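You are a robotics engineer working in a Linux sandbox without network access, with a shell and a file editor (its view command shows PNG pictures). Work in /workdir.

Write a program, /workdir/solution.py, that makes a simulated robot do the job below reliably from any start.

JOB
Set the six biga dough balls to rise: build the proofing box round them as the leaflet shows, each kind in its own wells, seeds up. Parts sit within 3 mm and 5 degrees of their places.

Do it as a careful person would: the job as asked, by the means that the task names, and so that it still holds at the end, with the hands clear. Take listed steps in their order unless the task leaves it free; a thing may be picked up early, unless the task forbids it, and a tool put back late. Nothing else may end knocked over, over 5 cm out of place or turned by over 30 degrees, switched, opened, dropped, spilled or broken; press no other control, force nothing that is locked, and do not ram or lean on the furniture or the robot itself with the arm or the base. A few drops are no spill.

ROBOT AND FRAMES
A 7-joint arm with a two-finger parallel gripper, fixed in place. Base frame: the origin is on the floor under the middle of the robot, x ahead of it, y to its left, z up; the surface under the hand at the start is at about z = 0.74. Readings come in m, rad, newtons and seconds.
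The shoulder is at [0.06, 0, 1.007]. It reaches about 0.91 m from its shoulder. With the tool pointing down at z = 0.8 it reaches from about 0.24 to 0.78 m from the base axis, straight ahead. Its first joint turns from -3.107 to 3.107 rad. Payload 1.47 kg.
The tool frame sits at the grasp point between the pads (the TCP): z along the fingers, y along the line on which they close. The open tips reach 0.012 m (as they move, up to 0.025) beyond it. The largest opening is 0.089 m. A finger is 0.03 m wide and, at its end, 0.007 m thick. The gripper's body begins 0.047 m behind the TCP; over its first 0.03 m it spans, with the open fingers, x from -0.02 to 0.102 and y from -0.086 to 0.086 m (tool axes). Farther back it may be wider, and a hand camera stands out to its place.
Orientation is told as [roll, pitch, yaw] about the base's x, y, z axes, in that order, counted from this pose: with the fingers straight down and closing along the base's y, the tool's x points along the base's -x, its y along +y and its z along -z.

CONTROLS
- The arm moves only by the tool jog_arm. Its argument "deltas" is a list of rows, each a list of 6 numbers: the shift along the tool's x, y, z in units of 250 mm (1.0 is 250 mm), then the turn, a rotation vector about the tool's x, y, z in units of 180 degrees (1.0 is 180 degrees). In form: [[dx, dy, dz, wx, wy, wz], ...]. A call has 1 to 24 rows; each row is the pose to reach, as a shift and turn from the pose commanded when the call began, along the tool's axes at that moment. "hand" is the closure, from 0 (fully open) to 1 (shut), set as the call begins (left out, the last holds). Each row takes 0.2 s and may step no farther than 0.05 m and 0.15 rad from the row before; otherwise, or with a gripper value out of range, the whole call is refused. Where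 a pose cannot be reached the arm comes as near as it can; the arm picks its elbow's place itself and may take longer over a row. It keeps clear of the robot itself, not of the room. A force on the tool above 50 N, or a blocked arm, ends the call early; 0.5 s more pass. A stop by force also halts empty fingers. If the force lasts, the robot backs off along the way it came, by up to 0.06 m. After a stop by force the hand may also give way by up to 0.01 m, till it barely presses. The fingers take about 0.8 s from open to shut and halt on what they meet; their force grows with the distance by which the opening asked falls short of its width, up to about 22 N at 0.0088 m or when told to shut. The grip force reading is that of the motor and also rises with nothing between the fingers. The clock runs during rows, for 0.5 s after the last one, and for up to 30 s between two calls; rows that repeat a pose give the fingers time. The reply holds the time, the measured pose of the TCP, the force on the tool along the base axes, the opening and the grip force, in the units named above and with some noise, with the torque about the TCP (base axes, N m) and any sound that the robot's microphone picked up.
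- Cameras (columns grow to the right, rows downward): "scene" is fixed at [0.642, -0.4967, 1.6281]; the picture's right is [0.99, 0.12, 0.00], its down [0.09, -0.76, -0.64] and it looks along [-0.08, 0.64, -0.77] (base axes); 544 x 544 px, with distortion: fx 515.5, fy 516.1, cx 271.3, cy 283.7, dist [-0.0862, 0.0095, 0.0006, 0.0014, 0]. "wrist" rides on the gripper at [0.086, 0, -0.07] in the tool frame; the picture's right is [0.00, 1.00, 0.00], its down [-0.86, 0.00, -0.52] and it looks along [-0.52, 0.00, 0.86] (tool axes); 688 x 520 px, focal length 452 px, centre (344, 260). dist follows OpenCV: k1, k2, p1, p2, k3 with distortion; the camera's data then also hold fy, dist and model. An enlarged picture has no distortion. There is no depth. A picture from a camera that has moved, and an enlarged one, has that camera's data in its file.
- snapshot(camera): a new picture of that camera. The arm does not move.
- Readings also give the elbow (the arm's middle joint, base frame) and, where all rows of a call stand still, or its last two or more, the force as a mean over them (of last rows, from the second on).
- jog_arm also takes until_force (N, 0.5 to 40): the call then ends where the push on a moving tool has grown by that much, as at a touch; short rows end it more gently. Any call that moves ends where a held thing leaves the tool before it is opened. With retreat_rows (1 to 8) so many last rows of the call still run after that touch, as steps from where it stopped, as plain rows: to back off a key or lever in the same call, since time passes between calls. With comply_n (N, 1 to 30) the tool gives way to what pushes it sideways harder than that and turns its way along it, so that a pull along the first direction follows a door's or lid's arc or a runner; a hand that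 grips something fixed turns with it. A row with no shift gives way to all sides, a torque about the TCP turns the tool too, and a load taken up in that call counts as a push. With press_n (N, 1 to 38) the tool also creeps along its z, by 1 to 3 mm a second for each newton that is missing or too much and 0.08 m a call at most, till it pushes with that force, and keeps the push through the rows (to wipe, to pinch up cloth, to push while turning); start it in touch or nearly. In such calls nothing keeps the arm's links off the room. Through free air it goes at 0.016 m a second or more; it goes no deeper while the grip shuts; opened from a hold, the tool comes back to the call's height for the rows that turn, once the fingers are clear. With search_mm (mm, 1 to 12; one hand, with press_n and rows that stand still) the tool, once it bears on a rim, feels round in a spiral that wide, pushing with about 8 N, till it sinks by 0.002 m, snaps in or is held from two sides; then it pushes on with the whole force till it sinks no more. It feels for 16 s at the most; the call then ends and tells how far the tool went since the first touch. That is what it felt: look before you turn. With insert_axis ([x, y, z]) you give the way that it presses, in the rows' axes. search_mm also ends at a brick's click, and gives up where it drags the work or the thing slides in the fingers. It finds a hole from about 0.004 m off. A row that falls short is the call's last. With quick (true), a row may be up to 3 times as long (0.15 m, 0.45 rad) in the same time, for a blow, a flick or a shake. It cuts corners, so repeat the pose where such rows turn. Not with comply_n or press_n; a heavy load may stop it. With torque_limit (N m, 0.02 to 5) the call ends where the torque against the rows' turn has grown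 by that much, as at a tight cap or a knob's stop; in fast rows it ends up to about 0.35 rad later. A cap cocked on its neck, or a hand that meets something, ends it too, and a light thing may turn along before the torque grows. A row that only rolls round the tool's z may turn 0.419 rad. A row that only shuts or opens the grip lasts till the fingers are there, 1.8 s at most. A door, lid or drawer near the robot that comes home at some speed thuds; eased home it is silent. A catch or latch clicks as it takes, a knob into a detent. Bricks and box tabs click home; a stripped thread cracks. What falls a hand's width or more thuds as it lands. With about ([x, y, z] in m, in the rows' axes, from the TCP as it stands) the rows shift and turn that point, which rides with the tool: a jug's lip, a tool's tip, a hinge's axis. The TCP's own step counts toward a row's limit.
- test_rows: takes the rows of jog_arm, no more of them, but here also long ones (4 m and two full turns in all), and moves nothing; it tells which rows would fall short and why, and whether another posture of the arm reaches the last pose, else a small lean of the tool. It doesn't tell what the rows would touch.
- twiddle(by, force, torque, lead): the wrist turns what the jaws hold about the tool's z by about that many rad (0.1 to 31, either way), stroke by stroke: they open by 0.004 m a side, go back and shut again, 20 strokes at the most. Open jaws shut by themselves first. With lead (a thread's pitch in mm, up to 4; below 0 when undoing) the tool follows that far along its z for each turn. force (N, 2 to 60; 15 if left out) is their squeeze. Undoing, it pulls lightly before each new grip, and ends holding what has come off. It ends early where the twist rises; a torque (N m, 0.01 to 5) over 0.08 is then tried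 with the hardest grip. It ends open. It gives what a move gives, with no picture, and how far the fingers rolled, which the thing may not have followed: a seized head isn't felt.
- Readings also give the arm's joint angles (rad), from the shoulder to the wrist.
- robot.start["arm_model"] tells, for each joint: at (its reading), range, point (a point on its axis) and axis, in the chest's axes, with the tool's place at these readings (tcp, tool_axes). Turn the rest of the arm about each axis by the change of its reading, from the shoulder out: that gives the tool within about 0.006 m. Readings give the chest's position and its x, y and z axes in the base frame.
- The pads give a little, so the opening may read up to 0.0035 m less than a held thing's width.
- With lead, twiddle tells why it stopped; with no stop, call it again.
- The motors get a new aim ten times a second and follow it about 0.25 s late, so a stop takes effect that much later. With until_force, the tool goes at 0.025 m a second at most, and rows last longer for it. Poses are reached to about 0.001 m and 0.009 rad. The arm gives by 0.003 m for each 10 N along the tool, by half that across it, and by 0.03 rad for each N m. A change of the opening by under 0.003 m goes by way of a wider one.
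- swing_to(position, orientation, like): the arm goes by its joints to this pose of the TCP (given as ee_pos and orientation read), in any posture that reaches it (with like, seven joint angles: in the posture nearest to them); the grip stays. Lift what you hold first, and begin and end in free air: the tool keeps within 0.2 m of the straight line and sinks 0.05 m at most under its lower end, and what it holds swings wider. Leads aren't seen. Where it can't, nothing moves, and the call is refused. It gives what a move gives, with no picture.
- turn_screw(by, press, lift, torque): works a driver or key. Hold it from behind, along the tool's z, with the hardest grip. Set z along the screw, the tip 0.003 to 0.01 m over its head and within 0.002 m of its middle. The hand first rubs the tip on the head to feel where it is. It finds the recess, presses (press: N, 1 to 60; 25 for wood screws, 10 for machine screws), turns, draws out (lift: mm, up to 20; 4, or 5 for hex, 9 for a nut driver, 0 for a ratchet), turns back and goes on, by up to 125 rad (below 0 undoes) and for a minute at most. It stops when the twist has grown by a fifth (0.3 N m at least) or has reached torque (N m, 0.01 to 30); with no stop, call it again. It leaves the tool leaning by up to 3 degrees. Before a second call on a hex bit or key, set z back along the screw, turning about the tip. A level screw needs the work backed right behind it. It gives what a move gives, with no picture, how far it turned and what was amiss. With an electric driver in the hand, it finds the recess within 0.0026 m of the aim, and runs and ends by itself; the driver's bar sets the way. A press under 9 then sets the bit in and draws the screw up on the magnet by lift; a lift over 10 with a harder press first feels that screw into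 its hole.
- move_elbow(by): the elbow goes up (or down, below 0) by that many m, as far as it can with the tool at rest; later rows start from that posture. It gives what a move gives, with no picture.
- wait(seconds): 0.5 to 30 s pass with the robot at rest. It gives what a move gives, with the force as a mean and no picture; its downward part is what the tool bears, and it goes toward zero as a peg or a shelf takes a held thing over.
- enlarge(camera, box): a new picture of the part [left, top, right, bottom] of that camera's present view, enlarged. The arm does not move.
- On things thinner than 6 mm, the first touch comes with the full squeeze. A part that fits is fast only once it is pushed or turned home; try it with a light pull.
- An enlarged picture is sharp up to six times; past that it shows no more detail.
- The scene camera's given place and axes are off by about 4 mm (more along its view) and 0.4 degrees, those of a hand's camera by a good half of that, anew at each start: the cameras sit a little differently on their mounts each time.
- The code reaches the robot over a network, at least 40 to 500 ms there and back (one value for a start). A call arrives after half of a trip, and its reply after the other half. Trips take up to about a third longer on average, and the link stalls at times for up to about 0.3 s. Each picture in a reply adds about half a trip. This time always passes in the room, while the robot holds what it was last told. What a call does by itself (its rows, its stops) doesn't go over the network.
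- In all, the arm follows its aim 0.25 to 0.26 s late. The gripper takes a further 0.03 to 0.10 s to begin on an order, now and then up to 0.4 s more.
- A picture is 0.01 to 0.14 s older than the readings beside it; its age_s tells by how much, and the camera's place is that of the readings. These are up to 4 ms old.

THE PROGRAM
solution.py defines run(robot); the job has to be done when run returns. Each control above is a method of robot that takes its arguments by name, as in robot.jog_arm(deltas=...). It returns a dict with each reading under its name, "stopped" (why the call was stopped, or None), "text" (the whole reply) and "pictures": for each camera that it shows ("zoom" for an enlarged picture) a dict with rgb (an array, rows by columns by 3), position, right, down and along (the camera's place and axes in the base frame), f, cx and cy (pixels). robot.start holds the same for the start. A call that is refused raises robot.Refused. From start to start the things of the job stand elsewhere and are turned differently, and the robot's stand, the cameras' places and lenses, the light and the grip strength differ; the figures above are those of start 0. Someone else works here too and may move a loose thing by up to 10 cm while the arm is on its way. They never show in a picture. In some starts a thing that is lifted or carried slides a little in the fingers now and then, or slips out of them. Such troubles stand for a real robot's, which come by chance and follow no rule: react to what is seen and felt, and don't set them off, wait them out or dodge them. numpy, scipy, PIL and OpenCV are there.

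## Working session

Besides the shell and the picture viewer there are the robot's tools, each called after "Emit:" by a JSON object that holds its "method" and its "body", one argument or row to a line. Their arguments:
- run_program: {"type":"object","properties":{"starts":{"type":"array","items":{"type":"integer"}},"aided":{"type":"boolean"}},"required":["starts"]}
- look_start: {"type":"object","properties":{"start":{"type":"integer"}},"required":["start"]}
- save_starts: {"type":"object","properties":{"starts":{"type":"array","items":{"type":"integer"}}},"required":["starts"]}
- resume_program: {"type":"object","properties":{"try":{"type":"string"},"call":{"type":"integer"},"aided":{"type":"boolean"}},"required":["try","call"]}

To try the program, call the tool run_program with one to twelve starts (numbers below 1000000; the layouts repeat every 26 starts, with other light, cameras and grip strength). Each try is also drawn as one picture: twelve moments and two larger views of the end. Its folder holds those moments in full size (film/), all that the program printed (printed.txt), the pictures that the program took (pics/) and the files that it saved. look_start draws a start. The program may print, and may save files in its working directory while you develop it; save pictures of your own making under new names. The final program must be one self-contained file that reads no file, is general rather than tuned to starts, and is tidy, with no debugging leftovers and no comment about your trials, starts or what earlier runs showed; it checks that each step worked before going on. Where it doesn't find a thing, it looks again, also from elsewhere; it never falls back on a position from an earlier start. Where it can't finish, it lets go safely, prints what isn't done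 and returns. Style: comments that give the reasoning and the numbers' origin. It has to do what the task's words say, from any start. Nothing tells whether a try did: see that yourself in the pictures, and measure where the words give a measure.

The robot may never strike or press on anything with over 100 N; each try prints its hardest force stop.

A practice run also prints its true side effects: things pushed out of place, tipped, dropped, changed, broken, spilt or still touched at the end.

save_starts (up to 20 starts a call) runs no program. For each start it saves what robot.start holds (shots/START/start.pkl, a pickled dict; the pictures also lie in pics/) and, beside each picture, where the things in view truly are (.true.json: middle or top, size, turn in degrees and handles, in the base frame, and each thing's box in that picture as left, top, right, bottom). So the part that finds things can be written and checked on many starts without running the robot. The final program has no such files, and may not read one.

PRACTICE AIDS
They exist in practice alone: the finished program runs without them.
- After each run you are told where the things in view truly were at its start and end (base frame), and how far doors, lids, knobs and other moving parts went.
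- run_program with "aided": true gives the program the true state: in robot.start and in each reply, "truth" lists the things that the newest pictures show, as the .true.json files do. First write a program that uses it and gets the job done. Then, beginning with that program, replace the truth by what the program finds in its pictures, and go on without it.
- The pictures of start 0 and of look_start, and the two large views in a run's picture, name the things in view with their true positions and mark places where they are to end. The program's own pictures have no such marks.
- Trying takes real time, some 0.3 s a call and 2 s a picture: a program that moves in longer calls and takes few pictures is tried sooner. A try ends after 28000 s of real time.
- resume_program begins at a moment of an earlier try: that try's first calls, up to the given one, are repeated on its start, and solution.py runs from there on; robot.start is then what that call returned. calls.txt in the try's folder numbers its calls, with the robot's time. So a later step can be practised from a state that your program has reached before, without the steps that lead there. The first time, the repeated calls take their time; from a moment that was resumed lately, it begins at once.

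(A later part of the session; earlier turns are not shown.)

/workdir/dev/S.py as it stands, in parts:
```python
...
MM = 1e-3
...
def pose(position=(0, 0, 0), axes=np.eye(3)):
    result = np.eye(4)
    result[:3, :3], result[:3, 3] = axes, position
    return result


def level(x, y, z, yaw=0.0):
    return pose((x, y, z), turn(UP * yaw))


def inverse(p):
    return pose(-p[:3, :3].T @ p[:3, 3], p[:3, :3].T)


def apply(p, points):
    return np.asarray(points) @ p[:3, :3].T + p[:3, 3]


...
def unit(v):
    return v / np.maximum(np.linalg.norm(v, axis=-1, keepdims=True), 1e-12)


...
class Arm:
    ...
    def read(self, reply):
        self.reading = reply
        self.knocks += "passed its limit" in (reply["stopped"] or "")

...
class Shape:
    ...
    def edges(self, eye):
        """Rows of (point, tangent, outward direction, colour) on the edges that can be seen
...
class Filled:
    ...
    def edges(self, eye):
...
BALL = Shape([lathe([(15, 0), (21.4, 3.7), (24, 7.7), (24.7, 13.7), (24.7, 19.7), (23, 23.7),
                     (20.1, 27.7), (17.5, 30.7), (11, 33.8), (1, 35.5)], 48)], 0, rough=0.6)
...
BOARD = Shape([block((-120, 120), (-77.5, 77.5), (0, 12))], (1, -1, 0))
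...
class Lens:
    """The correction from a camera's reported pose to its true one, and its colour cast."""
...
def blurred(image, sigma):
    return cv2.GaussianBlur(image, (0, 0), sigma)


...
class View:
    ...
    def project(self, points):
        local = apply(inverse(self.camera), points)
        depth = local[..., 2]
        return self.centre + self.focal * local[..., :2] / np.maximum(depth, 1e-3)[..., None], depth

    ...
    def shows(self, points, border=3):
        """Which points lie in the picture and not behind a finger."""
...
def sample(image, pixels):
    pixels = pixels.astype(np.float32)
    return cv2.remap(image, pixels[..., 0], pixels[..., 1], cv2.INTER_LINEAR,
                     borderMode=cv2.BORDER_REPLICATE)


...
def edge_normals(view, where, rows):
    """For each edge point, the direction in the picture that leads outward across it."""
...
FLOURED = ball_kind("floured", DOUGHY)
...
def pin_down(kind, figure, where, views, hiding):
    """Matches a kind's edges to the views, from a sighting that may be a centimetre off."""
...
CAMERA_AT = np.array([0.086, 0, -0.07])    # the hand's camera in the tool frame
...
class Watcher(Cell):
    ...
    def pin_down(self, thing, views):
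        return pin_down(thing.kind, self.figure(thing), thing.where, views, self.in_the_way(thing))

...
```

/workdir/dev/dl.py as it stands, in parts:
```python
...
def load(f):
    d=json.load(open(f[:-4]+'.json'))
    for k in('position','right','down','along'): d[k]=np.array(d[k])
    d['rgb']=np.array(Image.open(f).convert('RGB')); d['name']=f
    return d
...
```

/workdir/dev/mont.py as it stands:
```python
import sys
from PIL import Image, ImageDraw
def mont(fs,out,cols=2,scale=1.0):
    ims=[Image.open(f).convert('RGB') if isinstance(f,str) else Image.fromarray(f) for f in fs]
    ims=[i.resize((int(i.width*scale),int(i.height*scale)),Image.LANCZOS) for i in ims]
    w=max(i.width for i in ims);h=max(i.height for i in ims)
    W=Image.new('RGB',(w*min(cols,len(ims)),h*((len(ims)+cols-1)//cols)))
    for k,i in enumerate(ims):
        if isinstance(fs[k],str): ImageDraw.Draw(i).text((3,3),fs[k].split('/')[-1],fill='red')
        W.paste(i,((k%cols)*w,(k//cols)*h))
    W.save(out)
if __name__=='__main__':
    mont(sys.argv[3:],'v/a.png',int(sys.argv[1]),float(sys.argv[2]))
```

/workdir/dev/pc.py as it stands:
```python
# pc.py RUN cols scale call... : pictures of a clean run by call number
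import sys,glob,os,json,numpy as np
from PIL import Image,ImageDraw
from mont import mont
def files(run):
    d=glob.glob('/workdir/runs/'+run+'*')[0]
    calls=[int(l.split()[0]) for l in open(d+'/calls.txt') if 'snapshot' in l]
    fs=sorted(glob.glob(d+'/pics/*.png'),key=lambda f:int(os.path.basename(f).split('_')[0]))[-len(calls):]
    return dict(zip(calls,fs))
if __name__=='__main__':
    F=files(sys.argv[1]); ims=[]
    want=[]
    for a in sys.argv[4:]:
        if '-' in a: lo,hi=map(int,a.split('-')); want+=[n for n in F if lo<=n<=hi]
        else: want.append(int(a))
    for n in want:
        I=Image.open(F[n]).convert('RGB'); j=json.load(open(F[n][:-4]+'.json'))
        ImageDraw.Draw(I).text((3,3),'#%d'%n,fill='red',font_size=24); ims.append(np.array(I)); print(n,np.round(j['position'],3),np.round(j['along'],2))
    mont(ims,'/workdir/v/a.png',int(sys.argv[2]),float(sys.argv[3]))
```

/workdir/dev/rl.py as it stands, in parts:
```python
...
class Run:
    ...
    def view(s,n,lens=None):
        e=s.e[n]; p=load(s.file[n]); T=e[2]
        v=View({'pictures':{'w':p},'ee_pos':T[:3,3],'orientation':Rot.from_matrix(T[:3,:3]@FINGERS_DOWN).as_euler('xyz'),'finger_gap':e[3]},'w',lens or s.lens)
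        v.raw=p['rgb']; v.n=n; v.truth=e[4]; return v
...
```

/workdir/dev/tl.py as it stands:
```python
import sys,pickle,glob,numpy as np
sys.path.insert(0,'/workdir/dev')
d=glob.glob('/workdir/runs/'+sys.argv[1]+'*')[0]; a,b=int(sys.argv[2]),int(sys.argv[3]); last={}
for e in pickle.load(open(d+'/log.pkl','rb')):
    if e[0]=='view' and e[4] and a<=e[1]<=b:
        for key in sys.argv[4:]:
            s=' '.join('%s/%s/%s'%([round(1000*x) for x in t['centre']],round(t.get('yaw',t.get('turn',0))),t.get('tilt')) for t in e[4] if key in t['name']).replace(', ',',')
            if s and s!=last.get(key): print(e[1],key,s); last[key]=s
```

```bash
cd /workdir; grep -n "cand floured d" runs/041_start279/log.txt | awk '$6>0.45' | cut -c1-100 | head -30; echo; grep -n "cand floured d\|FOUND floured d\|TROUBLE\|=====" runs/041_start274/log.txt | awk '$2!="cand"||$7>0.5' | cut -c1-100 | head -40; python3 dev/tl.py 041_start274 1 30 "floured dough ball" "floured board" | tail -3;  python3 dev/pc.py 041_start279 4 0.55 1-20 134 136 142 144| wc -l
```

```text
182:   cand floured dough ball 0.75014156 0.7119 [845.,-7.5,740.] 0
183:   cand floured dough ball 0.60148174 0.5413 [777.,47.5,740.] 0
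188:   cand floured dough ball 0.5662222 0.3719 [111.5,460.,740.] 0
898:   cand floured dough ball 0.78395206 0.7755 [846.,-8.5,740.] 0
899:   cand floured dough ball 0.4698212 0.5815 [672.5,4.,752.] 0
1088:   cand floured dough ball 0.7332484 0.4125 [776.,41.,740.] 0
2032:   cand floured dough ball 0.57552457 0.3826 [113.5,461.,740.] 0

188:   cand floured dough ball 0.7360044 0.7845 [309.,-220.5,740.] 0
200:FOUND floured dough ball [309.,-220.5,740.] -0 0
483:   cand floured dough ball 0.33954957 0.5021 [385.,-285.,740.] 0
589:===== 0 terracotta warming tile after call 50
620:TROUBLE the proofing box base is not where it was
921:===== 1 wooden rail after call 128
966:===== 2 wooden rail after call 154
1009:===== 3 roll pan after call 178
1048:===== 4 floured dough ball after call 199
1073:   cand floured dough ball 0.37585208 0.5503 [313.5,-283.5,740.] 0
1084:FOUND floured dough ball [313.5,-283.5,740.] -0 0
1230:===== 5 floured dough ball after call 251
1265:TROUBLE the floured dough ball is not where it was
1306:   cand floured dough ball 0.4060808 0.5506 [313.5,-284.,740.] 0
1308:   cand floured dough ball 0.31777492 0.5207 [419.,-457.,740.] 0
1328:FOUND floured dough ball [313.5,-284.,740.] -15 0
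1362:TROUBLE there is no way to take the floured dough ball
1458:TROUBLE there is no way to take the floured dough ball
1554:TROUBLE the floured dough ball is not where it was
1598:   cand floured dough ball 0.3502046 0.6314 [348.,-457.,752.] 0
1599:   cand floured dough ball 0.38262483 0.5646 [314.,-283.5,740.] 0
1601:   cand floured dough ball 0.24691519 0.5519 [380.,-281.5,740.] 0
1620:FOUND floured dough ball [348.,-457.,752.] -1.878 0
1726:===== 6 poppy seed dough ball after call 363
1781:===== 7 poppy seed dough ball after call 395
1838:===== 8 flax seed dough ball after call 429
1890:===== 9 flax seed dough ball after call 459
1942:===== 10 long side pane after call 489
1998:===== 11 long side pane after call 520
2044:===== 12 short side pane after call 546
2094:===== 13 short side pane after call 574
2107:TROUBLE a move ended early (stopped in row 6: the held thing left the tool; the commanded pose 
2264:TROUBLE a short side pane is nowhere to be seen
2 floured dough ball [308,-218,758]/153/0 [348,-456,770]/-74/0
14
```

View /workdir/v/a.png

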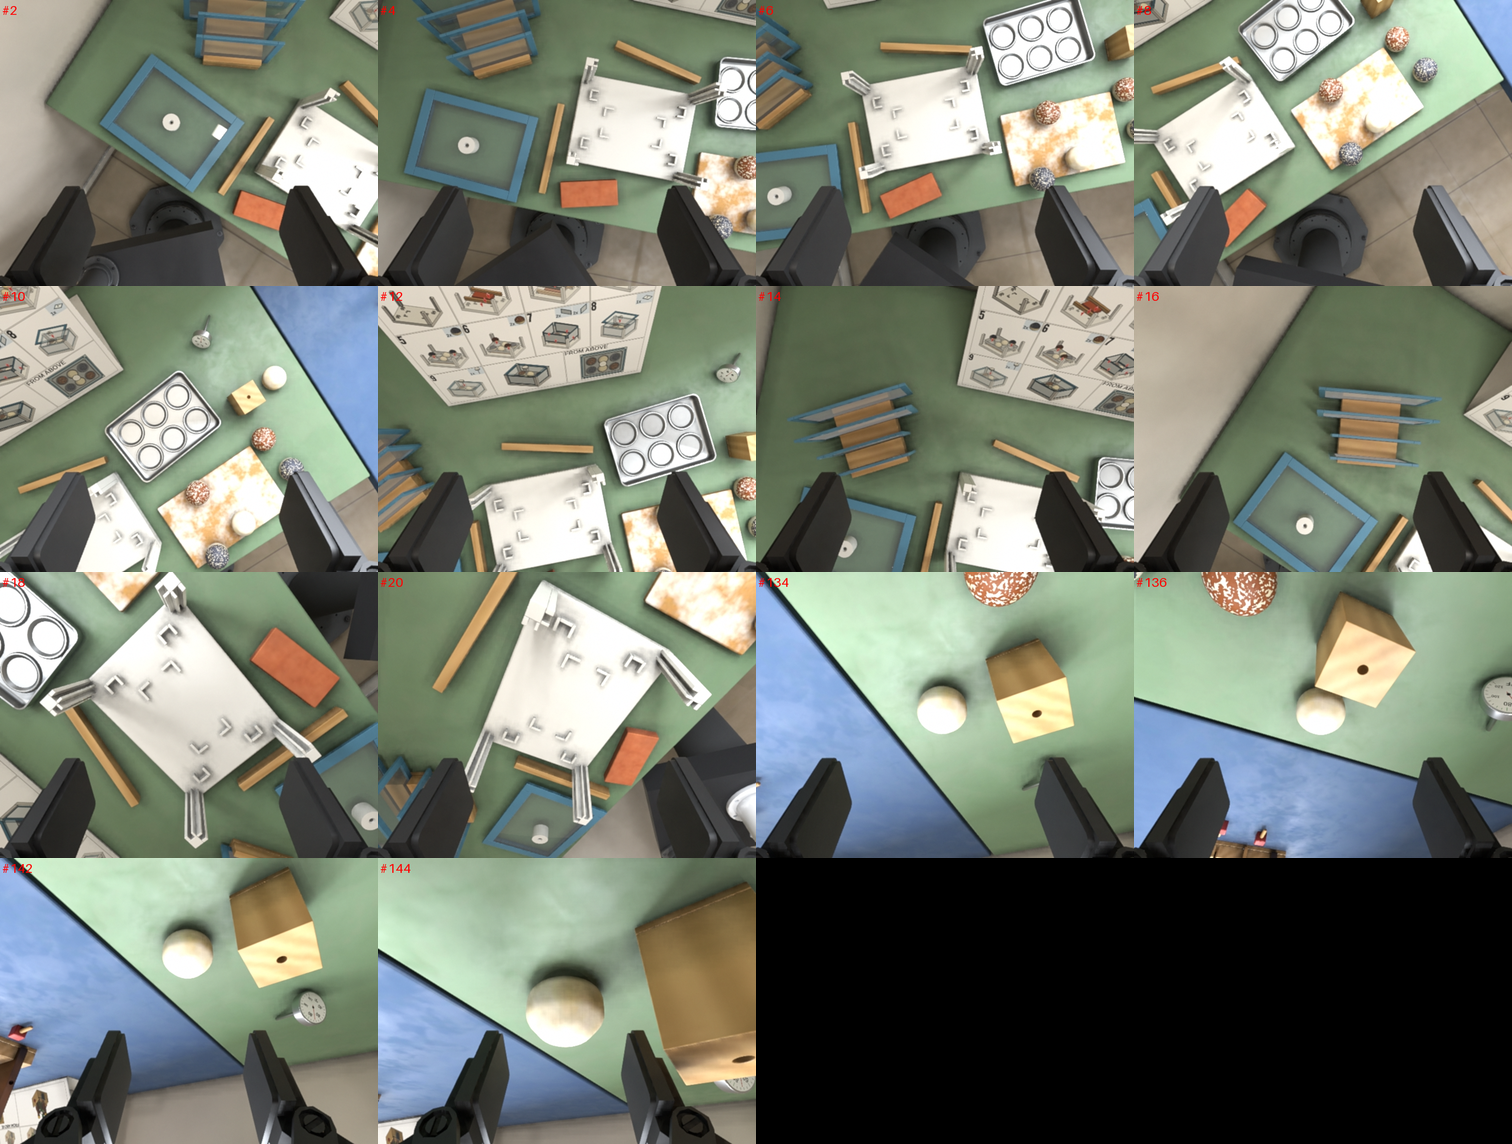

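```bash
cd /workdir; sed -n 120,160p dev/src/55_match.py; cat > dev/t108.py <<'EOF'
import sys,pickle,glob,numpy as np,re
sys.path.insert(0,'dev')
T=[];F=[];TB=[];C={'T':[],'B':[],'F':[]}
for d in sorted(glob.glob('runs/03[0-9]*')+glob.glob('runs/041*')):
    try: L=pickle.load(open(d+'/log.pkl','rb'))
    except Exception: continue
    txt=open(d+'/log.txt').read().split('===== 6')[0]
    P=np.array([t['centre'] for e in L if e[0]=='view' and e[4] for t in e[4] if t['name']=='floured dough ball'])*1000
    if not len(P): continue
    for m in re.finditer(r'(?m)^lean \S+ (\S+) (\S+) \[(.*)\]',txt):
        p=np.array(eval(m.group(3))); k=np.hypot(*(P-p).T[:2]).argmin(); ok=np.hypot(*(P[k]-p)[:2])<8
        if p[2]<785: (F if not ok else TB if P[k,2]>761 else T).append((round(float(m.group(1)),2),d[14:]))
    if 'FOUND floured d' in txt:
        first=txt.split('===== 0')[0]; f=[np.array(eval(x)) for x in re.findall(r'FOUND floured dough ball (\S+)',first)]
        good=sum(np.hypot(*(P-p).T[:2]).min()<8 for p in f)
        if good<2 and '===== 0' in txt: print(d,'found at first',good,'of',len(f))
print('table',sorted(t[0] for t in T)); print('board',sorted(TB)[:12],np.median([t[0] for t in TB]),len(TB)); print('false',F)
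EOF
python3 dev/t108.py; nproc
```

```text
    tops, skin, radii = sphere(1200), sphere(300), BALL.box[1] - BALL.middle
    axes = np.array([lean_towards(top).T for top in tops])
    points, normals = middle + (skin * radii) @ axes, unit(skin / radii) @ axes
    seeded, total, count = np.sign(skin[:, 2] * radii[2] + BALL.middle[2] - SEED_LINE), 0, 0
    for view in views:
        pixels, depth = view.project(points)
        pace, grey = MM * view.focal[0] / depth.mean(), view.log.mean(2)
        grain = sample(blurred(np.abs(grey - blurred(grey, pace)), 0.8 * pace), pixels)
        seen = (np.sum(normals * unit(view.eye - points), 2) > 0.45) * sample(view.free, pixels)
        total += (seen * seeded * np.clip(grain / 0.05 - 1, -1, 1)).sum(1)
        count += seen.sum(1)
    # Where the line between the two is out of sight, the ball most likely lies flat.
    score = total / np.maximum(count, 1) + 0.08 * np.abs(tops[:, 2])
    return unit(np.exp((score - score.max()) / 0.01) @ tops)


def lean_ball(where, views, hiding, seeded):
    """A ball may lean on an edge or lie on its sloping underside, and would lie so in its
    well too. Its seeds tell the tilt or else, to some 10 degrees, its flattened outline.
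    Small tilts count as none, as the ball rocks upright from them."""
    def match(axes, near, span):
        middle = apply(near, BALL.middle)
        return search(BALL, pose(middle - axes @ BALL.middle, axes), views, (span,) * 3, hiding,
                      by_hue=in_box(where))

    best = match(np.eye(3), where, 14 * MM)
    if seeded:
        for span in (6 * MM, 2 * MM):
            top = seeded_side(apply(best.where, BALL.middle), views)
            best = match(lean_towards(top), best.where, span)
    else:
        for step in np.array([30, 16, 10, 6]) * DEG:
            best = max([best] + [match(turn((*change, 0)) @ best.where[:3, :3], best.where, 2 * MM)
                                 for change in circle(step, sides=6)], key=lambda f: f.support)
    upright, tilt = match(np.eye(3), best.where, 2 * MM), tilt_of(best.where)
    note("lean", tilt / DEG, best.support, upright.support, apply(best.where, BALL.middle) / MM)
    tilted = tilt > 60 * DEG or (tilt > 16 * DEG and best.support > upright.support + 0.01)
    return best if tilted else upright


runs/032_start126 found at first 1 of 1
runs/037_start256 found at first 1 of 1
runs/041_start274 found at first 1 of 1
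runs/041_start279 found at first 1 of 2
table [0.7, 0.72, 0.72, 0.77, 0.79, 0.8, 0.8, 0.8, 0.81, 0.81, 0.81, 0.81, 0.82, 0.82, 0.82, 0.82, 0.82, 0.82, 0.82, 0.82, 0.82, 0.83, 0.83, 0.83, 0.83, 0.83, 0.83, 0.83, 0.84, 0.84, 0.84]
board [(0.54, '256'), (0.54, '256'), (0.55, '126'), (0.59, '274'), (0.6, '277'), (0.61, '293'), (0.62, '251'), (0.62, '253'), (0.63, '280'), (0.64, '124'), (0.64, '278'), (0.64, '280')] 0.695 40
false [(0.67, '274'), (0.53, '274'), (0.66, '274'), (0.58, '274'), (0.56, '274'), (0.51, '279'), (0.58, '279'), (0.58, '279'), (0.59, '279'), (0.58, '279'), (0.59, '279'), (0.6, '279'), (0.68, '279')]
2
```

```bash
cd /workdir; cat > dev/t109.py <<'EOF'
import sys,re
sys.path.insert(0,'dev')
from rl import *
import S; S.note=lambda *a:None
ims=[]
def crop(v,p,lab):
    px,dep=v.project(np.array(p)); r=int(0.05*v.focal[0]/dep); x,y=px.round().astype(int)
    I=Image.fromarray(v.raw).crop((x-r,y-r,x+r,y+r)).resize((150,150),Image.BICUBIC); ImageDraw.Draw(I).text((2,2),lab,fill='red'); return np.array(I)
for run,p in [('041_start279',(.537,-.008,.770)),('041_start279',(.665,.0095,.770)),('041_start274',(.348,-.456,.770)),('041_start274',(.3135,-.2835,.758)),('037_start256',None),('032_start126',None),('041_start277',None)]:
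    r=Run(run)
    if p is None: p=[t['centre'] for e in r.V if e[4] for t in e[4] if t['name']=='floured dough ball' and t['centre'][2]>.765][0]
    row=[]
    for e in r.V[:130]:
        cam=e[2]@pose(CAMERA_AT); d=np.array(p)-cam[:3,3]
        if unit(d)@(e[2][:3,:3]@(-.52,0,.86))<0.75: continue
        if e[4] and p[0] not in(.665,.3135) and not any(np.linalg.norm(np.array(t['centre'])-p)<.006 for t in e[4]): continue
        v=r.view(e[1])
        if v.shows(np.array([p])).all(): row.append(crop(v,p,'%s #%d'%(run[-3:],e[1])))
    row=[row[k] for k in np.unique(np.linspace(0,len(row)-1,11).astype(int))]
    ims+=row+[np.zeros((150,150,3),np.uint8)]*(11-len(row))
mont(ims,'v/a.png',11,1)
EOF
python3 dev/t109.py; sed -n 1,85p dev/src/50_vision.py
```

```text
# --------------------------------------------------------------------------------------
# Pictures, and fitting shapes to them
# --------------------------------------------------------------------------------------

def hand_boxes(gap):
    """The hand as (low corner, high corner) boxes in the tool frame, in m."""
    g, tip = gap / 2 / MM, tip_depth(gap) / MM
    spread = 52 + 34 * gap / FULL_GAP
    boxes = []
    for s in (1, -1):
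        boxes += [((-16, 16), (s * g, s * (g + 7.5)), (tip - 41, tip)),             # pad
                  ((-9, 9), (s * g, s * (g + 14.5)), (tip - 41, tip - 8.5)),        # its back
                  ((-14, 14), (s * g, s * (g + 19)), (tip - 56, tip - 40)),         # knuckle
                  ((-10, 10), (s * g, s * (g + 36)), (-60, tip - 52))]              # link
    boxes += [((-10, 10), (-spread, spread), (-95, tip - 59)),                      # outer links
              ((-28, 28), (-53, 53), (-100, -47)), ((-42, 42), (-55, 55), (-290, -100)),
              ((28, 112), (-15, 15), (-128, -66)),                                  # camera
              ((-56, -28), (-18, 18), (-124, -83))]                                 # rear box
    return np.sort(np.array(boxes, float), axis=2).transpose(0, 2, 1) * MM


class Lens:
    """The correction from a camera's reported pose to its true one, and its colour cast."""

    def __init__(self):
        self.fix, self.cast = np.eye(4), np.zeros(2, np.float32)

    def balance(self, views):
        """Takes the green of the table as the zero of all hues."""
        hues = np.vstack([view.hues[view.free > 0][::7] for view in views])
        self.cast = np.median(hues[(hues < -0.04).all(1)], axis=0)


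def blurred(image, sigma):
    return cv2.GaussianBlur(image, (0, 0), sigma)


def despeckled(image, size):
    """The image without its bright specks of up to size pixels."""
    size = int(np.clip(size, 3, 41)) | 1
    return cv2.morphologyEx(image, cv2.MORPH_OPEN,
                            cv2.getStructuringElement(cv2.MORPH_ELLIPSE, (size, size)))


class View:
    """One picture, with the camera's pose and the hand's at that moment."""

    def __init__(self, reading, camera, lens):
        picture = reading["pictures"][camera]
        self.lens, self.tool, self.gap = lens, tool_pose(reading), reading["finger_gap"]
        self.rgb = blurred(picture["rgb"].astype(np.float32), 0.6)
        # Ratios of colours stay the same in light and shade, hence the logarithm.
        self.log = np.log(self.rgb + 6)
        self.hues = self.log[..., ::2] - self.log[..., 1:2]
        axes = np.column_stack([picture["right"], picture["down"], picture["along"]])
        self.reported = pose(picture["position"], Rotation.from_matrix(axes).as_matrix())
        self.focal = np.array([picture["f"], picture.get("fy", picture["f"])])
        self.centre = np.array([picture["cx"], picture["cy"]]) - 0.5
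        self.size = np.array(self.rgb.shape[1::-1])
        self.load = []                      # (shape, pose) of what the hand holds
        self.free = np.ones(self.rgb.shape[:2], np.uint8)
        for low, high in hand_boxes(self.gap)[:8]:
            corners = list(itertools.product(*zip(low - 1.5 * MM, high + 1.5 * MM)))
            pixels, depth = self.project(apply(self.tool, corners))
            if depth.min() > 0:
                cv2.fillConvexPoly(self.free, cv2.convexHull(pixels.astype(np.int32)), 0)

    @property
    def camera(self):
        return self.reported @ self.lens.fix

    @property
    def eye(self):
        return self.camera[:3, 3]

    def project(self, points):
        local = apply(inverse(self.camera), points)
        depth = local[..., 2]
        return self.centre + self.focal * local[..., :2] / np.maximum(depth, 1e-3)[..., None], depth

    def cover(self, parts):
        """A mask of the pixels that the parts, given as (shape, pose), take up."""
        mask = np.zeros_like(self.free)
        for shape, where in parts:
            for solid in shape.solids:Traceback (most recent call last):
  File "/workdir/dev/t109.py", line 17, in <module>
    v=r.view(e[1])
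  File "/workdir/dev/rl.py", line 15, in view
    e=s.e[n]; p=load(s.file[n]); T=e[2]
                     ~~~~~~^^^
KeyError: 2
```

View /workdir/v/a.png

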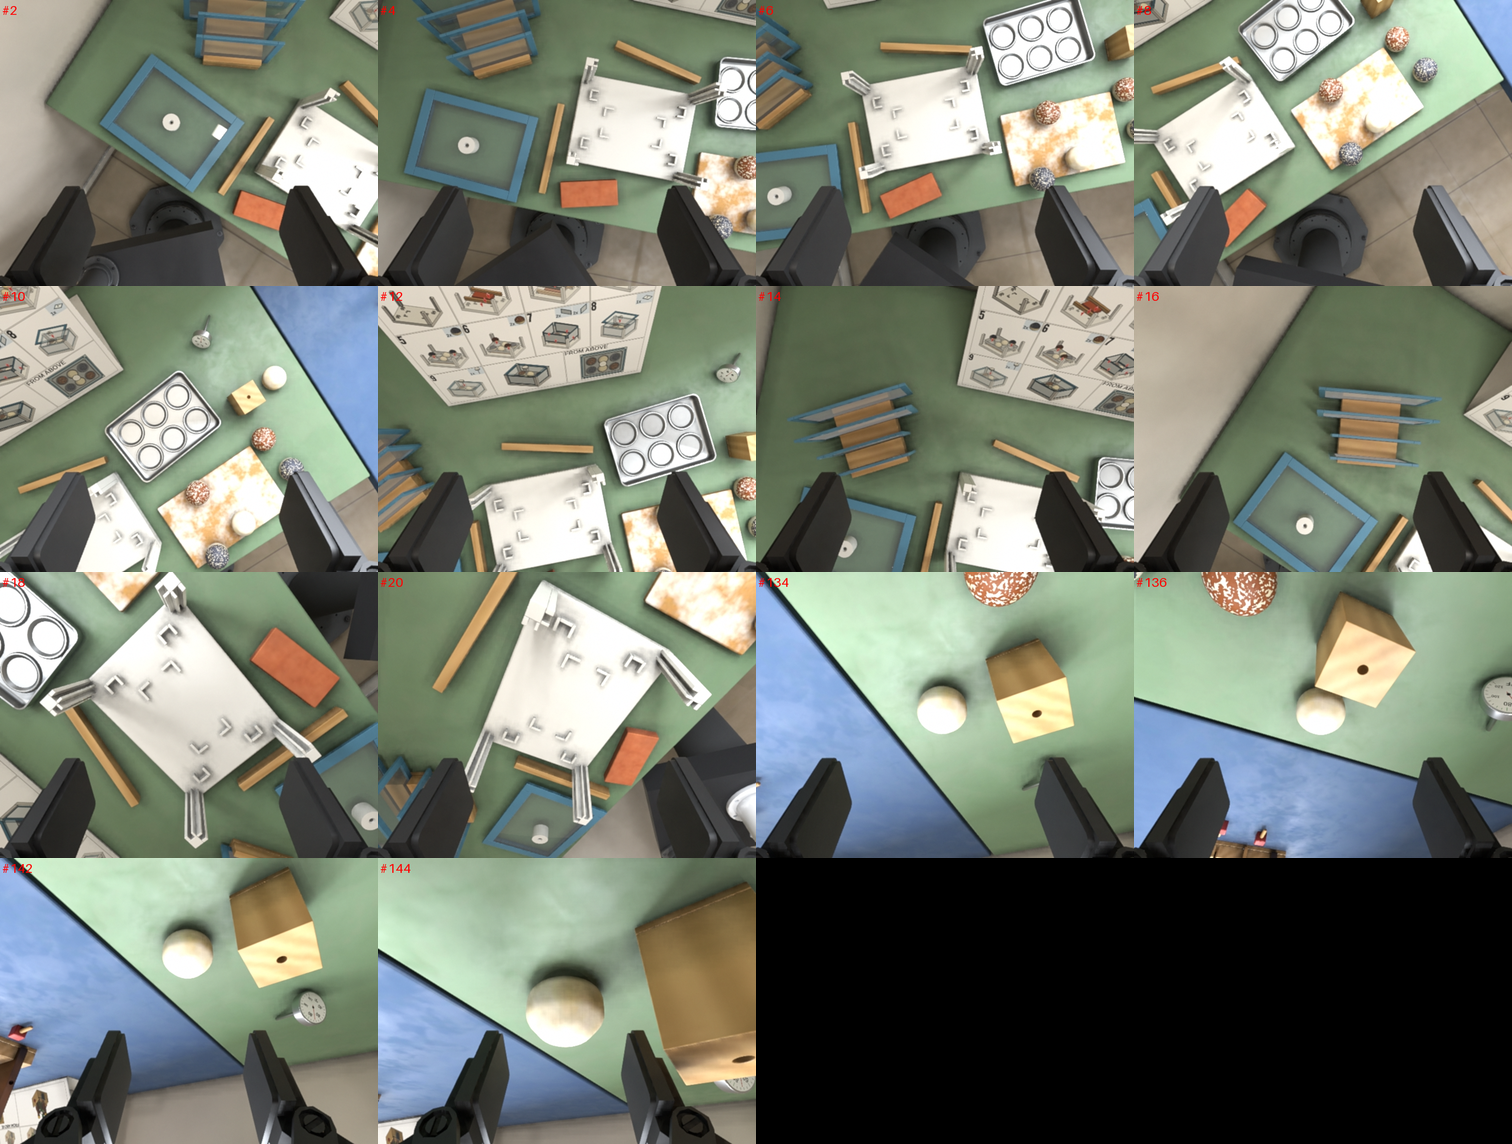

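```bash
cd /workdir; for d in runs/03[0-9]* runs/04*; do echo -n "${d:5}:$(ls $d/pics 2>/dev/null | grep -c png) "; done; sed -i 's/    r=Run(run)/    r=Run(run)\n    if len(r.file)<len(r.V): continue/' dev/t109.py; python3 dev/t109.py; df -h /workdir | tail -1
```

```text
030_start72:0 031_start100:0 031_start101:0 031_start103:0 031_start79:0 031_start81:0 031_start91:0 031_start96:0 031_start99:0 032_start105:0 032_start124:0 032_start126:0 032_start75:0 032_start76:0 032_start77:0 032_start78:0 032_start80:0 032_start82:0 032_start83:0 033_start83:0 034_start211:0 034_start214:0 034_start215:0 034_start216:0 034_start217:0 034_start218:0 034_start219:0 034_start220:0 034_start221:0 034_start222:0 034_start224:0 034_start226:0 035_start15:24 035_start17:21 035_start19:32 035_start21:22 036_start15:47 036_start17:62 036_start19:72 037_start234:151 037_start235:149 037_start236:170 037_start239:222 037_start249:176 037_start251:156 037_start253:152 037_start255:164 037_start256:277 037_start258:151 038_start239:18 039_start256:78 040_start260:180 040_start261:149 040_start262:157 040_start263:176 040_start264:164 040_start265:177 040_start266:215 040_start267:166 040_start268:178 040_start269:158 040_start270:152 040_start271:164 041_start272:198 041_start273:169 041_start274:252 041_start275:188 041_start276:183 041_start277:184 041_start278:167 041_start279:147 041_start280:220 041_start286:167 041_start292:187 041_start293:223 /dev/vda        252G  4.8G   77G   6% /
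```

View /workdir/v/a.png

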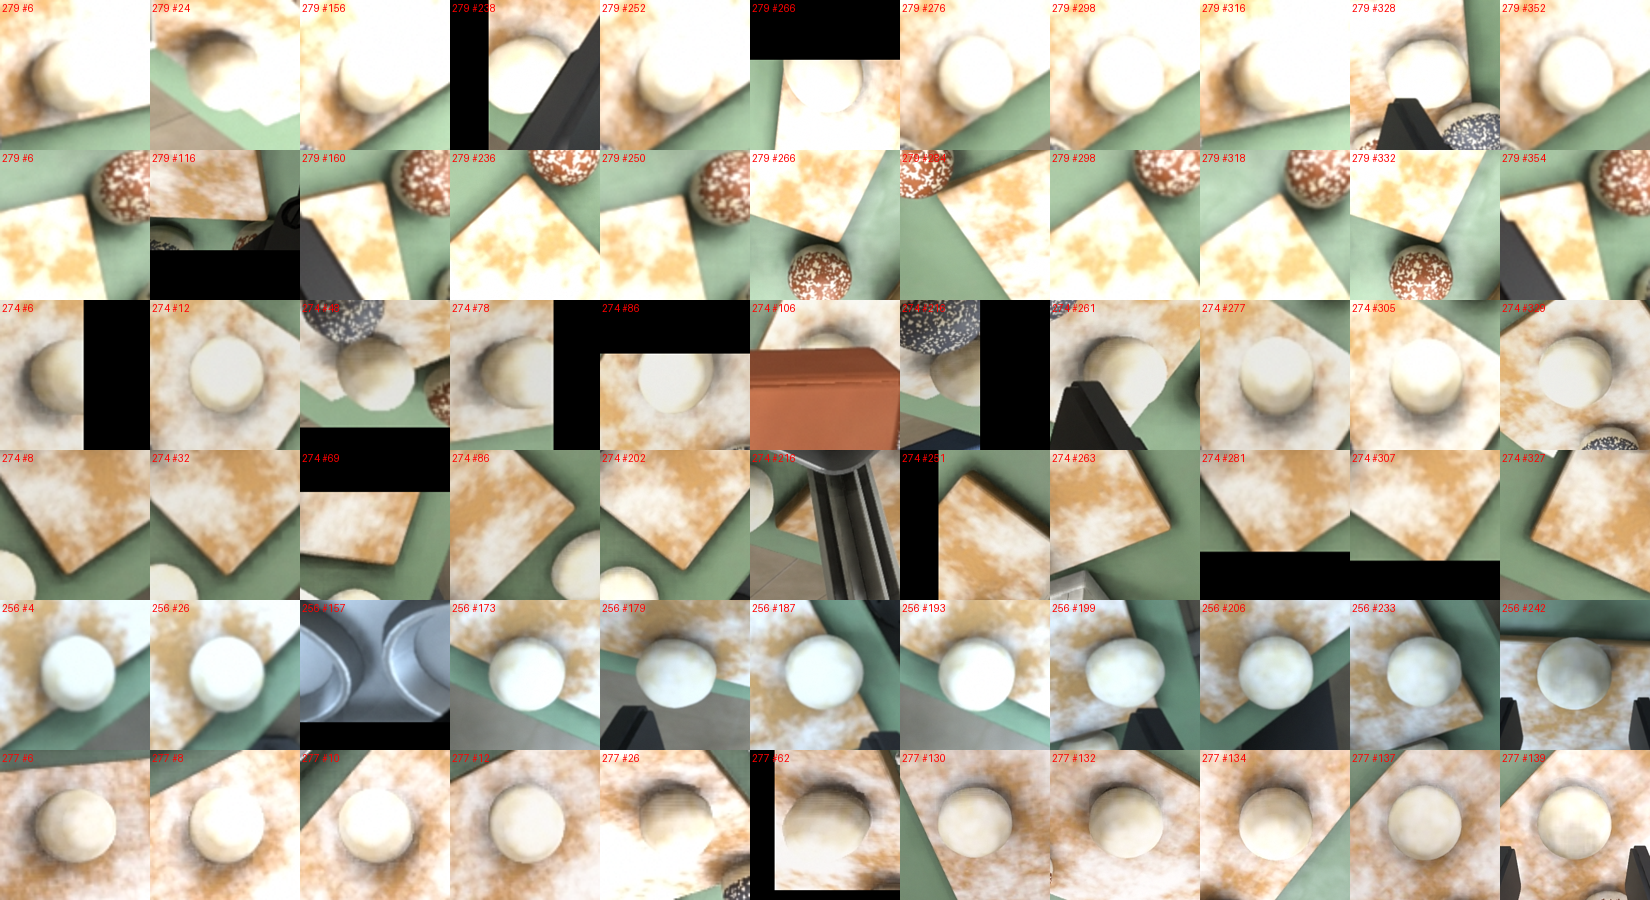

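```bash
cd /workdir; cat > dev/t110.py <<'EOF'
import sys,re
sys.path.insert(0,'dev')
from rl import *
import S; S.note=lambda *a:None
def mottle(where,views):
    out=[]
    for v in views:
        mid=apply(where,BALL.middle); px,dep=v.project(mid); sc=v.focal[0]/dep
        if not v.shows(mid[None]).all(): continue
        pts=px+np.array([(x,y) for x in range(-15,16,2) for y in range(-15,16,2) if x*x+y*y<230])*MM*sc
        if (pts<2).any() or (pts>v.size-3).any(): continue
        fr=sample(v.free,pts[None])[0]>0.5
        if fr.mean()<0.6: continue
        h=sample(blurred(v.hues,max(1.0*MM*sc,1)),pts[None])[0][fr]; A=np.c_[pts[fr]-px,np.ones(fr.sum())]
        res=h-A@np.linalg.lstsq(A,h,rcond=None)[0]
        out.append(np.r_[res.std(0),(res[:,0]-res[:,1]).std()])
    return np.median(out,0)*1000 if out else np.zeros(3)
for d in sorted(glob.glob('runs/037*')+glob.glob('runs/041*')):
    r=Run(d); txt=open(d+'/log.txt').read().split('===== 0')[0]
    P=np.unique(np.array([t['centre'] for e in r.V[:12] if e[4] for t in e[4] if t['name']=='floured dough ball']).round(2),axis=0)
    n=int(re.findall(r'#(\d+) snapshot',txt.split('cand ')[0])[-1]); views=[r.view(e[1]) for e in r.V if e[1]<=n]
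    c=re.findall(r'cand floured dough ball (\S+) (\S+) (\S+)',txt.split('FOUND floured d')[0])
    s=d[14:]
    for p in P:
        if p[2]<.765: continue
        f=pin_down(FLOURED,BALL,level(*p[:2],.746),views,[]); seen=[round(float(t),2) for t,_,q in c if np.hypot(*(np.array(eval(q))[:2]/1000-p[:2]))<.012]
        s+=' TRUE%s %.2f %s'%(seen,f.support,mottle(f.where,views).round())
    for t,sup,q in c:
        q=np.array(eval(q))/1000
        if float(sup)>0.42 and np.hypot(*(P-q).T[:2]).min()>.012: s+=' | f %.2f %s'%(float(sup),mottle(level(*q),views).round())
    print(s)
EOF
time python3 dev/t110.py
```

```text
234 TRUE[0.75] 0.82 [ 5. 13. 18.] | f 0.45 [18. 22. 39.] | f 0.43 [28. 37. 64.] | f 0.46 [18. 36. 54.]
235 | f 0.45 [19. 19. 37.] | f 0.42 [20. 27. 46.] | f 0.47 [22. 36. 58.] | f 0.43 [25. 27. 51.]
236 TRUE[0.55] 0.58 [ 5. 13. 16.] | f 0.48 [15. 19. 33.] | f 0.52 [37. 54. 89.] | f 0.50 [31. 49. 83.]
239 TRUE[0.74] 0.71 [13. 25. 35.] | f 0.44 [13. 22. 15.] | f 0.44 [28. 40. 65.] | f 0.47 [32. 31. 62.] | f 0.45 [ 42.  65. 105.] | f 0.45 [29. 24. 52.]
249 TRUE[0.56] 0.61 [ 6. 19. 24.] | f 0.48 [14. 18. 31.] | f 0.48 [15. 17. 30.] | f 0.48 [14. 16. 30.] | f 0.44 [23. 30. 52.]
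251 TRUE[0.56] 0.57 [ 9. 17. 26.] | f 0.49 [0. 0. 0.] | f 0.46 [19. 23. 42.] | f 0.42 [19. 20. 38.] | f 0.45 [ 36.  67. 103.]
253 TRUE[0.44] 0.55 [ 6. 14. 19.] | f 0.43 [13. 15. 27.] | f 0.43 [20. 22. 41.] | f 0.44 [18. 18. 36.]
255 | f 0.46 [17. 21. 38.]
256 TRUE[0.76] 0.69 [3. 7. 9.] TRUE[] 0.48 [ 4.  7. 10.] | f 0.49 [25. 19. 15.] | f 0.48 [14. 16. 30.] | f 0.43 [22. 39. 61.] | f 0.44 [27. 40. 65.]
258 TRUE[0.62] 0.61 [ 9. 18. 28.] | f 0.46 [20. 22. 42.] | f 0.47 [21. 25. 45.] | f 0.45 [21. 22. 43.]
272 TRUE[0.67] 0.73 [ 7. 13. 19.] | f 0.52 [30. 37. 71.] | f 0.47 [27. 32. 58.] | f 0.47 [20. 21. 41.] | f 0.43 [30. 36. 62.]
273 TRUE[0.73] 0.66 [ 5. 14. 17.] | f 0.51 [10. 36. 40.] | f 0.50 [21. 30. 50.] | f 0.47 [20. 24. 44.]
274 TRUE[] 0.53 [11. 21. 32.] | f 0.47 [21. 32. 52.] | f 0.45 [13. 17. 30.] | f 0.43 [20. 26. 45.]
275 TRUE[0.49, 0.28] 0.55 [ 4. 14. 19.] | f 0.46 [34. 33. 56.] | f 0.46 [16. 17. 32.] | f 0.47 [13. 18. 31.]
276 TRUE[0.6] 0.56 [ 7. 17. 25.] | f 0.48 [20. 23. 42.] | f 0.46 [20. 28. 49.] | f 0.45 [33. 61. 94.] | f 0.45 [25. 32. 56.] | f 0.43 [0. 0. 0.]
277 TRUE[0.48] 0.59 [10. 19. 28.] | f 0.47 [19. 22. 40.] | f 0.50 [16. 32. 45.] | f 0.47 [ 40.  74. 112.]
278 TRUE[0.48] 0.65 [ 7. 18. 23.] | f 0.44 [21. 25. 46.] | f 0.50 [18. 19. 36.] | f 0.45 [20. 22. 40.] | f 0.49 [16. 21. 36.] | f 0.48 [21. 25. 45.]
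279 TRUE[0.39] 0.48 [15. 28. 41.] | f 0.54 [ 9. 16. 24.] | f 0.49 [ 6. 26. 31.] | f 0.49 [ 4. 31. 34.] | f 0.47 [ 51.  73. 123.] | f 0.42 [24. 14. 16.]
280 TRUE[0.42] 0.59 [10. 19. 28.] | f 0.47 [20. 23. 42.] | f 0.48 [18. 29. 45.] | f 0.49 [ 35.  71. 106.] | f 0.42 [14. 14. 27.] | f 0.43 [18. 21. 38.]
286 TRUE[0.72] 0.82 [ 6. 17. 22.] | f 0.47 [19. 22. 40.] | f 0.45 [24. 28. 52.] | f 0.44 [39. 32. 71.]
292 TRUE[0.64] 0.73 [ 6. 13. 18.] | f 0.49 [21. 23. 44.] | f 0.48 [20. 31. 48.] | f 0.44 [24. 28. 52.]
293 TRUE[] 0.65 [12. 24. 34.] | f 0.54 [23. 28. 51.] | f 0.47 [27. 28. 54.] | f 0.43 [0. 0. 0.] | f 0.44 [31. 51. 81.]
real	0m18.646s
user	0m17.443s
sys	0m0.673s
```

```bash
cd /workdir; sed -n 85,135p dev/src/50_vision.py; cat > dev/t111.py <<'EOF'
import sys,re,time
sys.path.insert(0,'dev')
from rl import *
import S; S.note=lambda *a:None
def grain(v,eps,sig):
    gx,gy=(cv2.Sobel(blurred(v.log,sig),-1,*k,scale=1/8) for k in ((1,0),(0,1)))
    return blurred(np.dstack([(gx*gx-gy*gy).sum(2),2*(gx*gy).sum(2)])/((gx*gx+gy*gy).sum(2,keepdims=True)+3*eps**2),0.6)
def roundness(where,shifts,views,G):
    tot=cnt=0
    for v,g in zip(views,G):
        rows=BALL.edges(apply(inverse(where),v.eye)); rows=rows[::max(len(rows)//48,1)]
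        px,_=v.project(apply(where,rows[:,0])+shifts[:,None]); n=edge_normals(v,where,rows)
        seen=sample(v.free,px)*((px>2)&(px<v.size-3)).all(2)
        s=(sample(g,px)*np.c_[n[:,0]**2-n[:,1]**2,2*n[:,0]*n[:,1]]).sum(2)
        tot+=(s*seen).sum(1)/len(rows); cnt+=seen.mean(1)
    return tot/(cnt+0.3)
PAR=[(0.006,0.6),(0.012,0.6),(0.004,1.0)]
for d in sorted(glob.glob('runs/037*')+glob.glob('runs/041*')):
    r=Run(d); txt=open(d+'/log.txt').read().split('===== 0')[0]
    P=np.unique(np.array([t['centre'] for e in r.V[:12] if e[4] for t in e[4] if t['name']=='floured dough ball']),axis=0)
    B=np.array([t['centre'] for e in r.V[:12] if e[4] for t in e[4] if 'ball' in t['name']])
    n=int(re.findall(r'#(\d+) snapshot',txt.split('cand ')[0])[-1]); views=[r.view(e[1],Lens() if len(sys.argv)>1 else None) for e in r.V if e[1]<=n]
    bd=[t['centre'] for e in r.V if e[4] for t in e[4] if t['name']=='floured board'][0]
    w=level(*bd[:2],.752); views=[v for v in views if v.shows(apply(w,BOARD.corners)).any()]
    sh=np.stack(np.meshgrid(*[np.arange(-.14,.14,.002)]*2,[0]),-1).reshape(-1,3); pos=sh[:,:2]+bd[:2]
    other=KDTree(B[:,:2]).query(pos)[0]>.02
    s=d[14:]
    for par in PAR:
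        R=roundness(w,sh,views,[grain(v,*par) for v in views])
        s+=' | true %s false %.2f'%(np.round([R[np.hypot(*(pos-p[:2]).T)<.006].max() for p in P if p[2]>.765],2),R[other].max())
    print(s)
EOF
time python3 dev/t111.py raw
```

```text
            for solid in shape.solids:
                pixels, depth = self.project(apply(where, solid.corners))
                if depth.min() > 0.01:
                    cv2.fillConvexPoly(mask, cv2.convexHull(pixels.round().astype(np.int32)), 1)
        return cv2.dilate(mask, np.ones((5, 5), np.uint8))

    def shows(self, points, border=3):
        """Which points lie in the picture and not behind a finger."""
        pixels, depth = self.project(points)
        good = (depth > 0.02) & ((pixels > border) & (pixels < self.size - 1 - border)).all(-1)
        u, v = pixels[good].round().astype(int).T
        good[good] = self.free[v, u] > 0
        return good


def sample(image, pixels):
    pixels = pixels.astype(np.float32)
    return cv2.remap(image, pixels[..., 0], pixels[..., 1], cv2.INTER_LINEAR,
                     borderMode=cv2.BORDER_REPLICATE)


def visible_edges(view, shape, where, hiding, most=700):
    """The shape's edge points that the view shows; hiding lists (shape, pose) in the way."""
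    rows = shape.edges(apply(inverse(where), view.eye))
    rows = rows[view.shows(apply(where, rows[:, 0]))]
    back = inverse(where)
    return unhidden(rows[::len(rows) // most + 1], apply(back, view.eye),
                    [(other, back @ place) for other, place in [*hiding, *view.load]])


def edge_normals(view, where, rows):
    """For each edge point, the direction in the picture that leads outward across it."""
    points = apply(where, rows[:, 0])
    tangent, outward = (view.project(points + 1e-4 * rows[:, k] @ where[:3, :3].T)[0]
                        - view.project(points)[0] for k in (1, 2))
    normal = unit(tangent)[:, ::-1] * (1, -1)
    return normal * np.where(np.sum(normal * outward, 1) < 0, -1, 1)[:, None]


def find_edges(view, where, rows, window):
    """Looks across each expected edge, within window pixels, for the steepest step.

    Returns the pixels found, the outward normals and the steps' strengths (0 for none)."""
    pixels, normal = view.project(apply(where, rows[:, 0]))[0], edge_normals(view, where, rows)
    tangent = normal[:, ::-1] * (1, -1)
    offsets = np.arange(-window - 1, window + 1.01, 0.5)
    across = pixels[:, None] + offsets[:, None] * normal[:, None]
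    profile = sum(sample(view.rgb, across + k * tangent[:, None]) for k in (-1.2, 0, 1.2)) / 3
    fall = profile[:, :-2] - profile[:, 2:]
    fall = np.where(rows[:, 3].any(1, keepdims=True), np.sum(fall * rows[:, 3:], 2),
                    np.linalg.norm(fall, axis=2))Traceback (most recent call last):
  File "/workdir/dev/t111.py", line 23, in <module>
    bd=[t['centre'] for e in r.V if e[4] for t in e[4] if t['name']=='floured board'][0]
       ~~~~~~~~~~~~~~~~~~~~~~~~~~~~~~~~~~~~~~~~~~~~~~~~~~~~~~~~~~~~~~~~~~~~~~~~~~~~~~^^^
IndexError: list index out of range

real	0m3.284s
user	0m2.997s
sys	0m0.227s
```

```bash
cd /workdir; sed -i "s/    bd=\[t\['centre'\] for e in r.V if e\[4\] for t in e\[4\] if t\['name'\]=='floured board'\]\[0\]/    bd=[e[1] for e in r.log if e[0]=='state'][0]['things']; bd=[t[1][:3,3] for t in bd if t[0]=='floured board'][0]/" dev/t111.py; time python3 dev/t111.py raw
```

```text
234 | true [0.86] false 0.59 | true [0.85] false 0.57 | true [0.88] false 0.62
235 | true [] false 0.35 | true [] false 0.30 | true [] false 0.38
236 | true [0.63] false 0.34 | true [0.6] false 0.31 | true [0.63] false 0.36
239 | true [0.83] false 0.51 | true [0.81] false 0.49 | true [0.85] false 0.52
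249 | true [0.64] false 0.32 | true [0.62] false 0.29 | true [0.65] false 0.37
251 | true [0.6] false 0.61 | true [0.57] false 0.58 | true [0.6] false 0.63
253 | true [0.58] false 0.66 | true [0.56] false 0.63 | true [0.57] false 0.70
255 | true [] false 0.59 | true [] false 0.57 | true [] false 0.60
256 | true [0.71 0.46] false 0.45 | true [0.69 0.42] false 0.42 | true [0.72 0.45] false 0.49
258 | true [0.7] false 0.74 | true [0.68] false 0.70 | true [0.7] false 0.76
272 | true [0.69] false 0.57 | true [0.67] false 0.54 | true [0.69] false 0.62
273 | true [0.78] false 0.32 | true [0.75] false 0.28 | true [0.79] false 0.33
274 | true [0.52] false 0.52 | true [0.47] false 0.50 | true [0.52] false 0.54
275 | true [0.59] false 0.33 | true [0.56] false 0.31 | true [0.59] false 0.35
276 | true [0.66] false 0.57 | true [0.63] false 0.54 | true [0.67] false 0.60
277 | true [0.59] false 0.65 | true [0.57] false 0.62 | true [0.59] false 0.67
278 | true [0.66] false 0.62 | true [0.64] false 0.60 | true [0.65] false 0.64
279 | true [0.4] false 0.60 | true [0.37] false 0.56 | true [0.41] false 0.64
280 | true [0.63] false 0.67 | true [0.6] false 0.64 | true [0.65] false 0.68
286 | true [0.82] false 0.67 | true [0.81] false 0.63 | true [0.84] false 0.70
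292 | true [0.78] false 0.58 | true [0.76] false 0.55 | true [0.78] false 0.61
293 | true [0.52] false 0.67 | true [0.5] false 0.66 | true [0.53] false 0.72
real	1m31.459s
user	1m24.466s
sys	0m6.253s
```

```bash
cd /workdir; python3 - <<'EOF'
s=open('dev/t111.py').read()
s=s.replace("bd=[t[1][:3,3] for t in bd if t[0]=='floured board'][0]","bw=[t[1] for t in bd if t[0]=='floured board'][0]; bd=bw[:3,3]")
s=s.replace("sh=np.stack(np.meshgrid(*[np.arange(-.14,.14,.002)]*2,[0]),-1).reshape(-1,3)","sh=np.stack(np.meshgrid(np.arange(-.125,.125,.002),np.arange(-.085,.085,.002),[0]),-1).reshape(-1,3)@bw[:3,:3].T")
s=s.replace("PAR=[(0.006,0.6),(0.012,0.6),(0.004,1.0)]","PAR=[(0.006,0.6),(0.003,0.6)]")
open('dev/t111.py','w').write(s)
EOF
time python3 dev/t111.py raw
```

```text
234 | true [0.85] false 0.27 | true [0.86] false 0.27
235 | true [] false 0.33 | true [] false 0.34
236 | true [0.65] false 0.34 | true [0.65] false 0.36
239 | true [0.82] false 0.30 | true [0.82] false 0.31
249 | true [0.66] false 0.31 | true [0.66] false 0.32
251 | true [0.59] false 0.31 | true [0.6] false 0.33
253 | true [0.57] false 0.32 | true [0.58] false 0.33
255 | true [] false 0.28 | true [] false 0.30
256 | true [0.69 0.46] false 0.32 | true [0.69 0.48] false 0.32
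258 | true [0.69] false 0.31 | true [0.7] false 0.32
272 | true [0.73] false 0.35 | true [0.74] false 0.37
273 | true [0.74] false 0.32 | true [0.75] false 0.34
274 | true [0.54] false 0.30 | true [0.56] false 0.33
275 | true [0.57] false 0.33 | true [0.59] false 0.34
276 | true [0.66] false 0.30 | true [0.67] false 0.31
277 | true [0.58] false 0.29 | true [0.59] false 0.30
278 | true [0.64] false 0.27 | true [0.64] false 0.29
279 | true [0.4] false 0.31 | true [0.42] false 0.32
280 | true [0.63] false 0.30 | true [0.64] false 0.32
286 | true [0.82] false 0.27 | true [0.82] false 0.28
292 | true [0.78] false 0.32 | true [0.79] false 0.33
293 | true [0.54] false 0.34 | true [0.54] false 0.36
real	0m52.155s
user	0m42.646s
sys	0m2.625s
```

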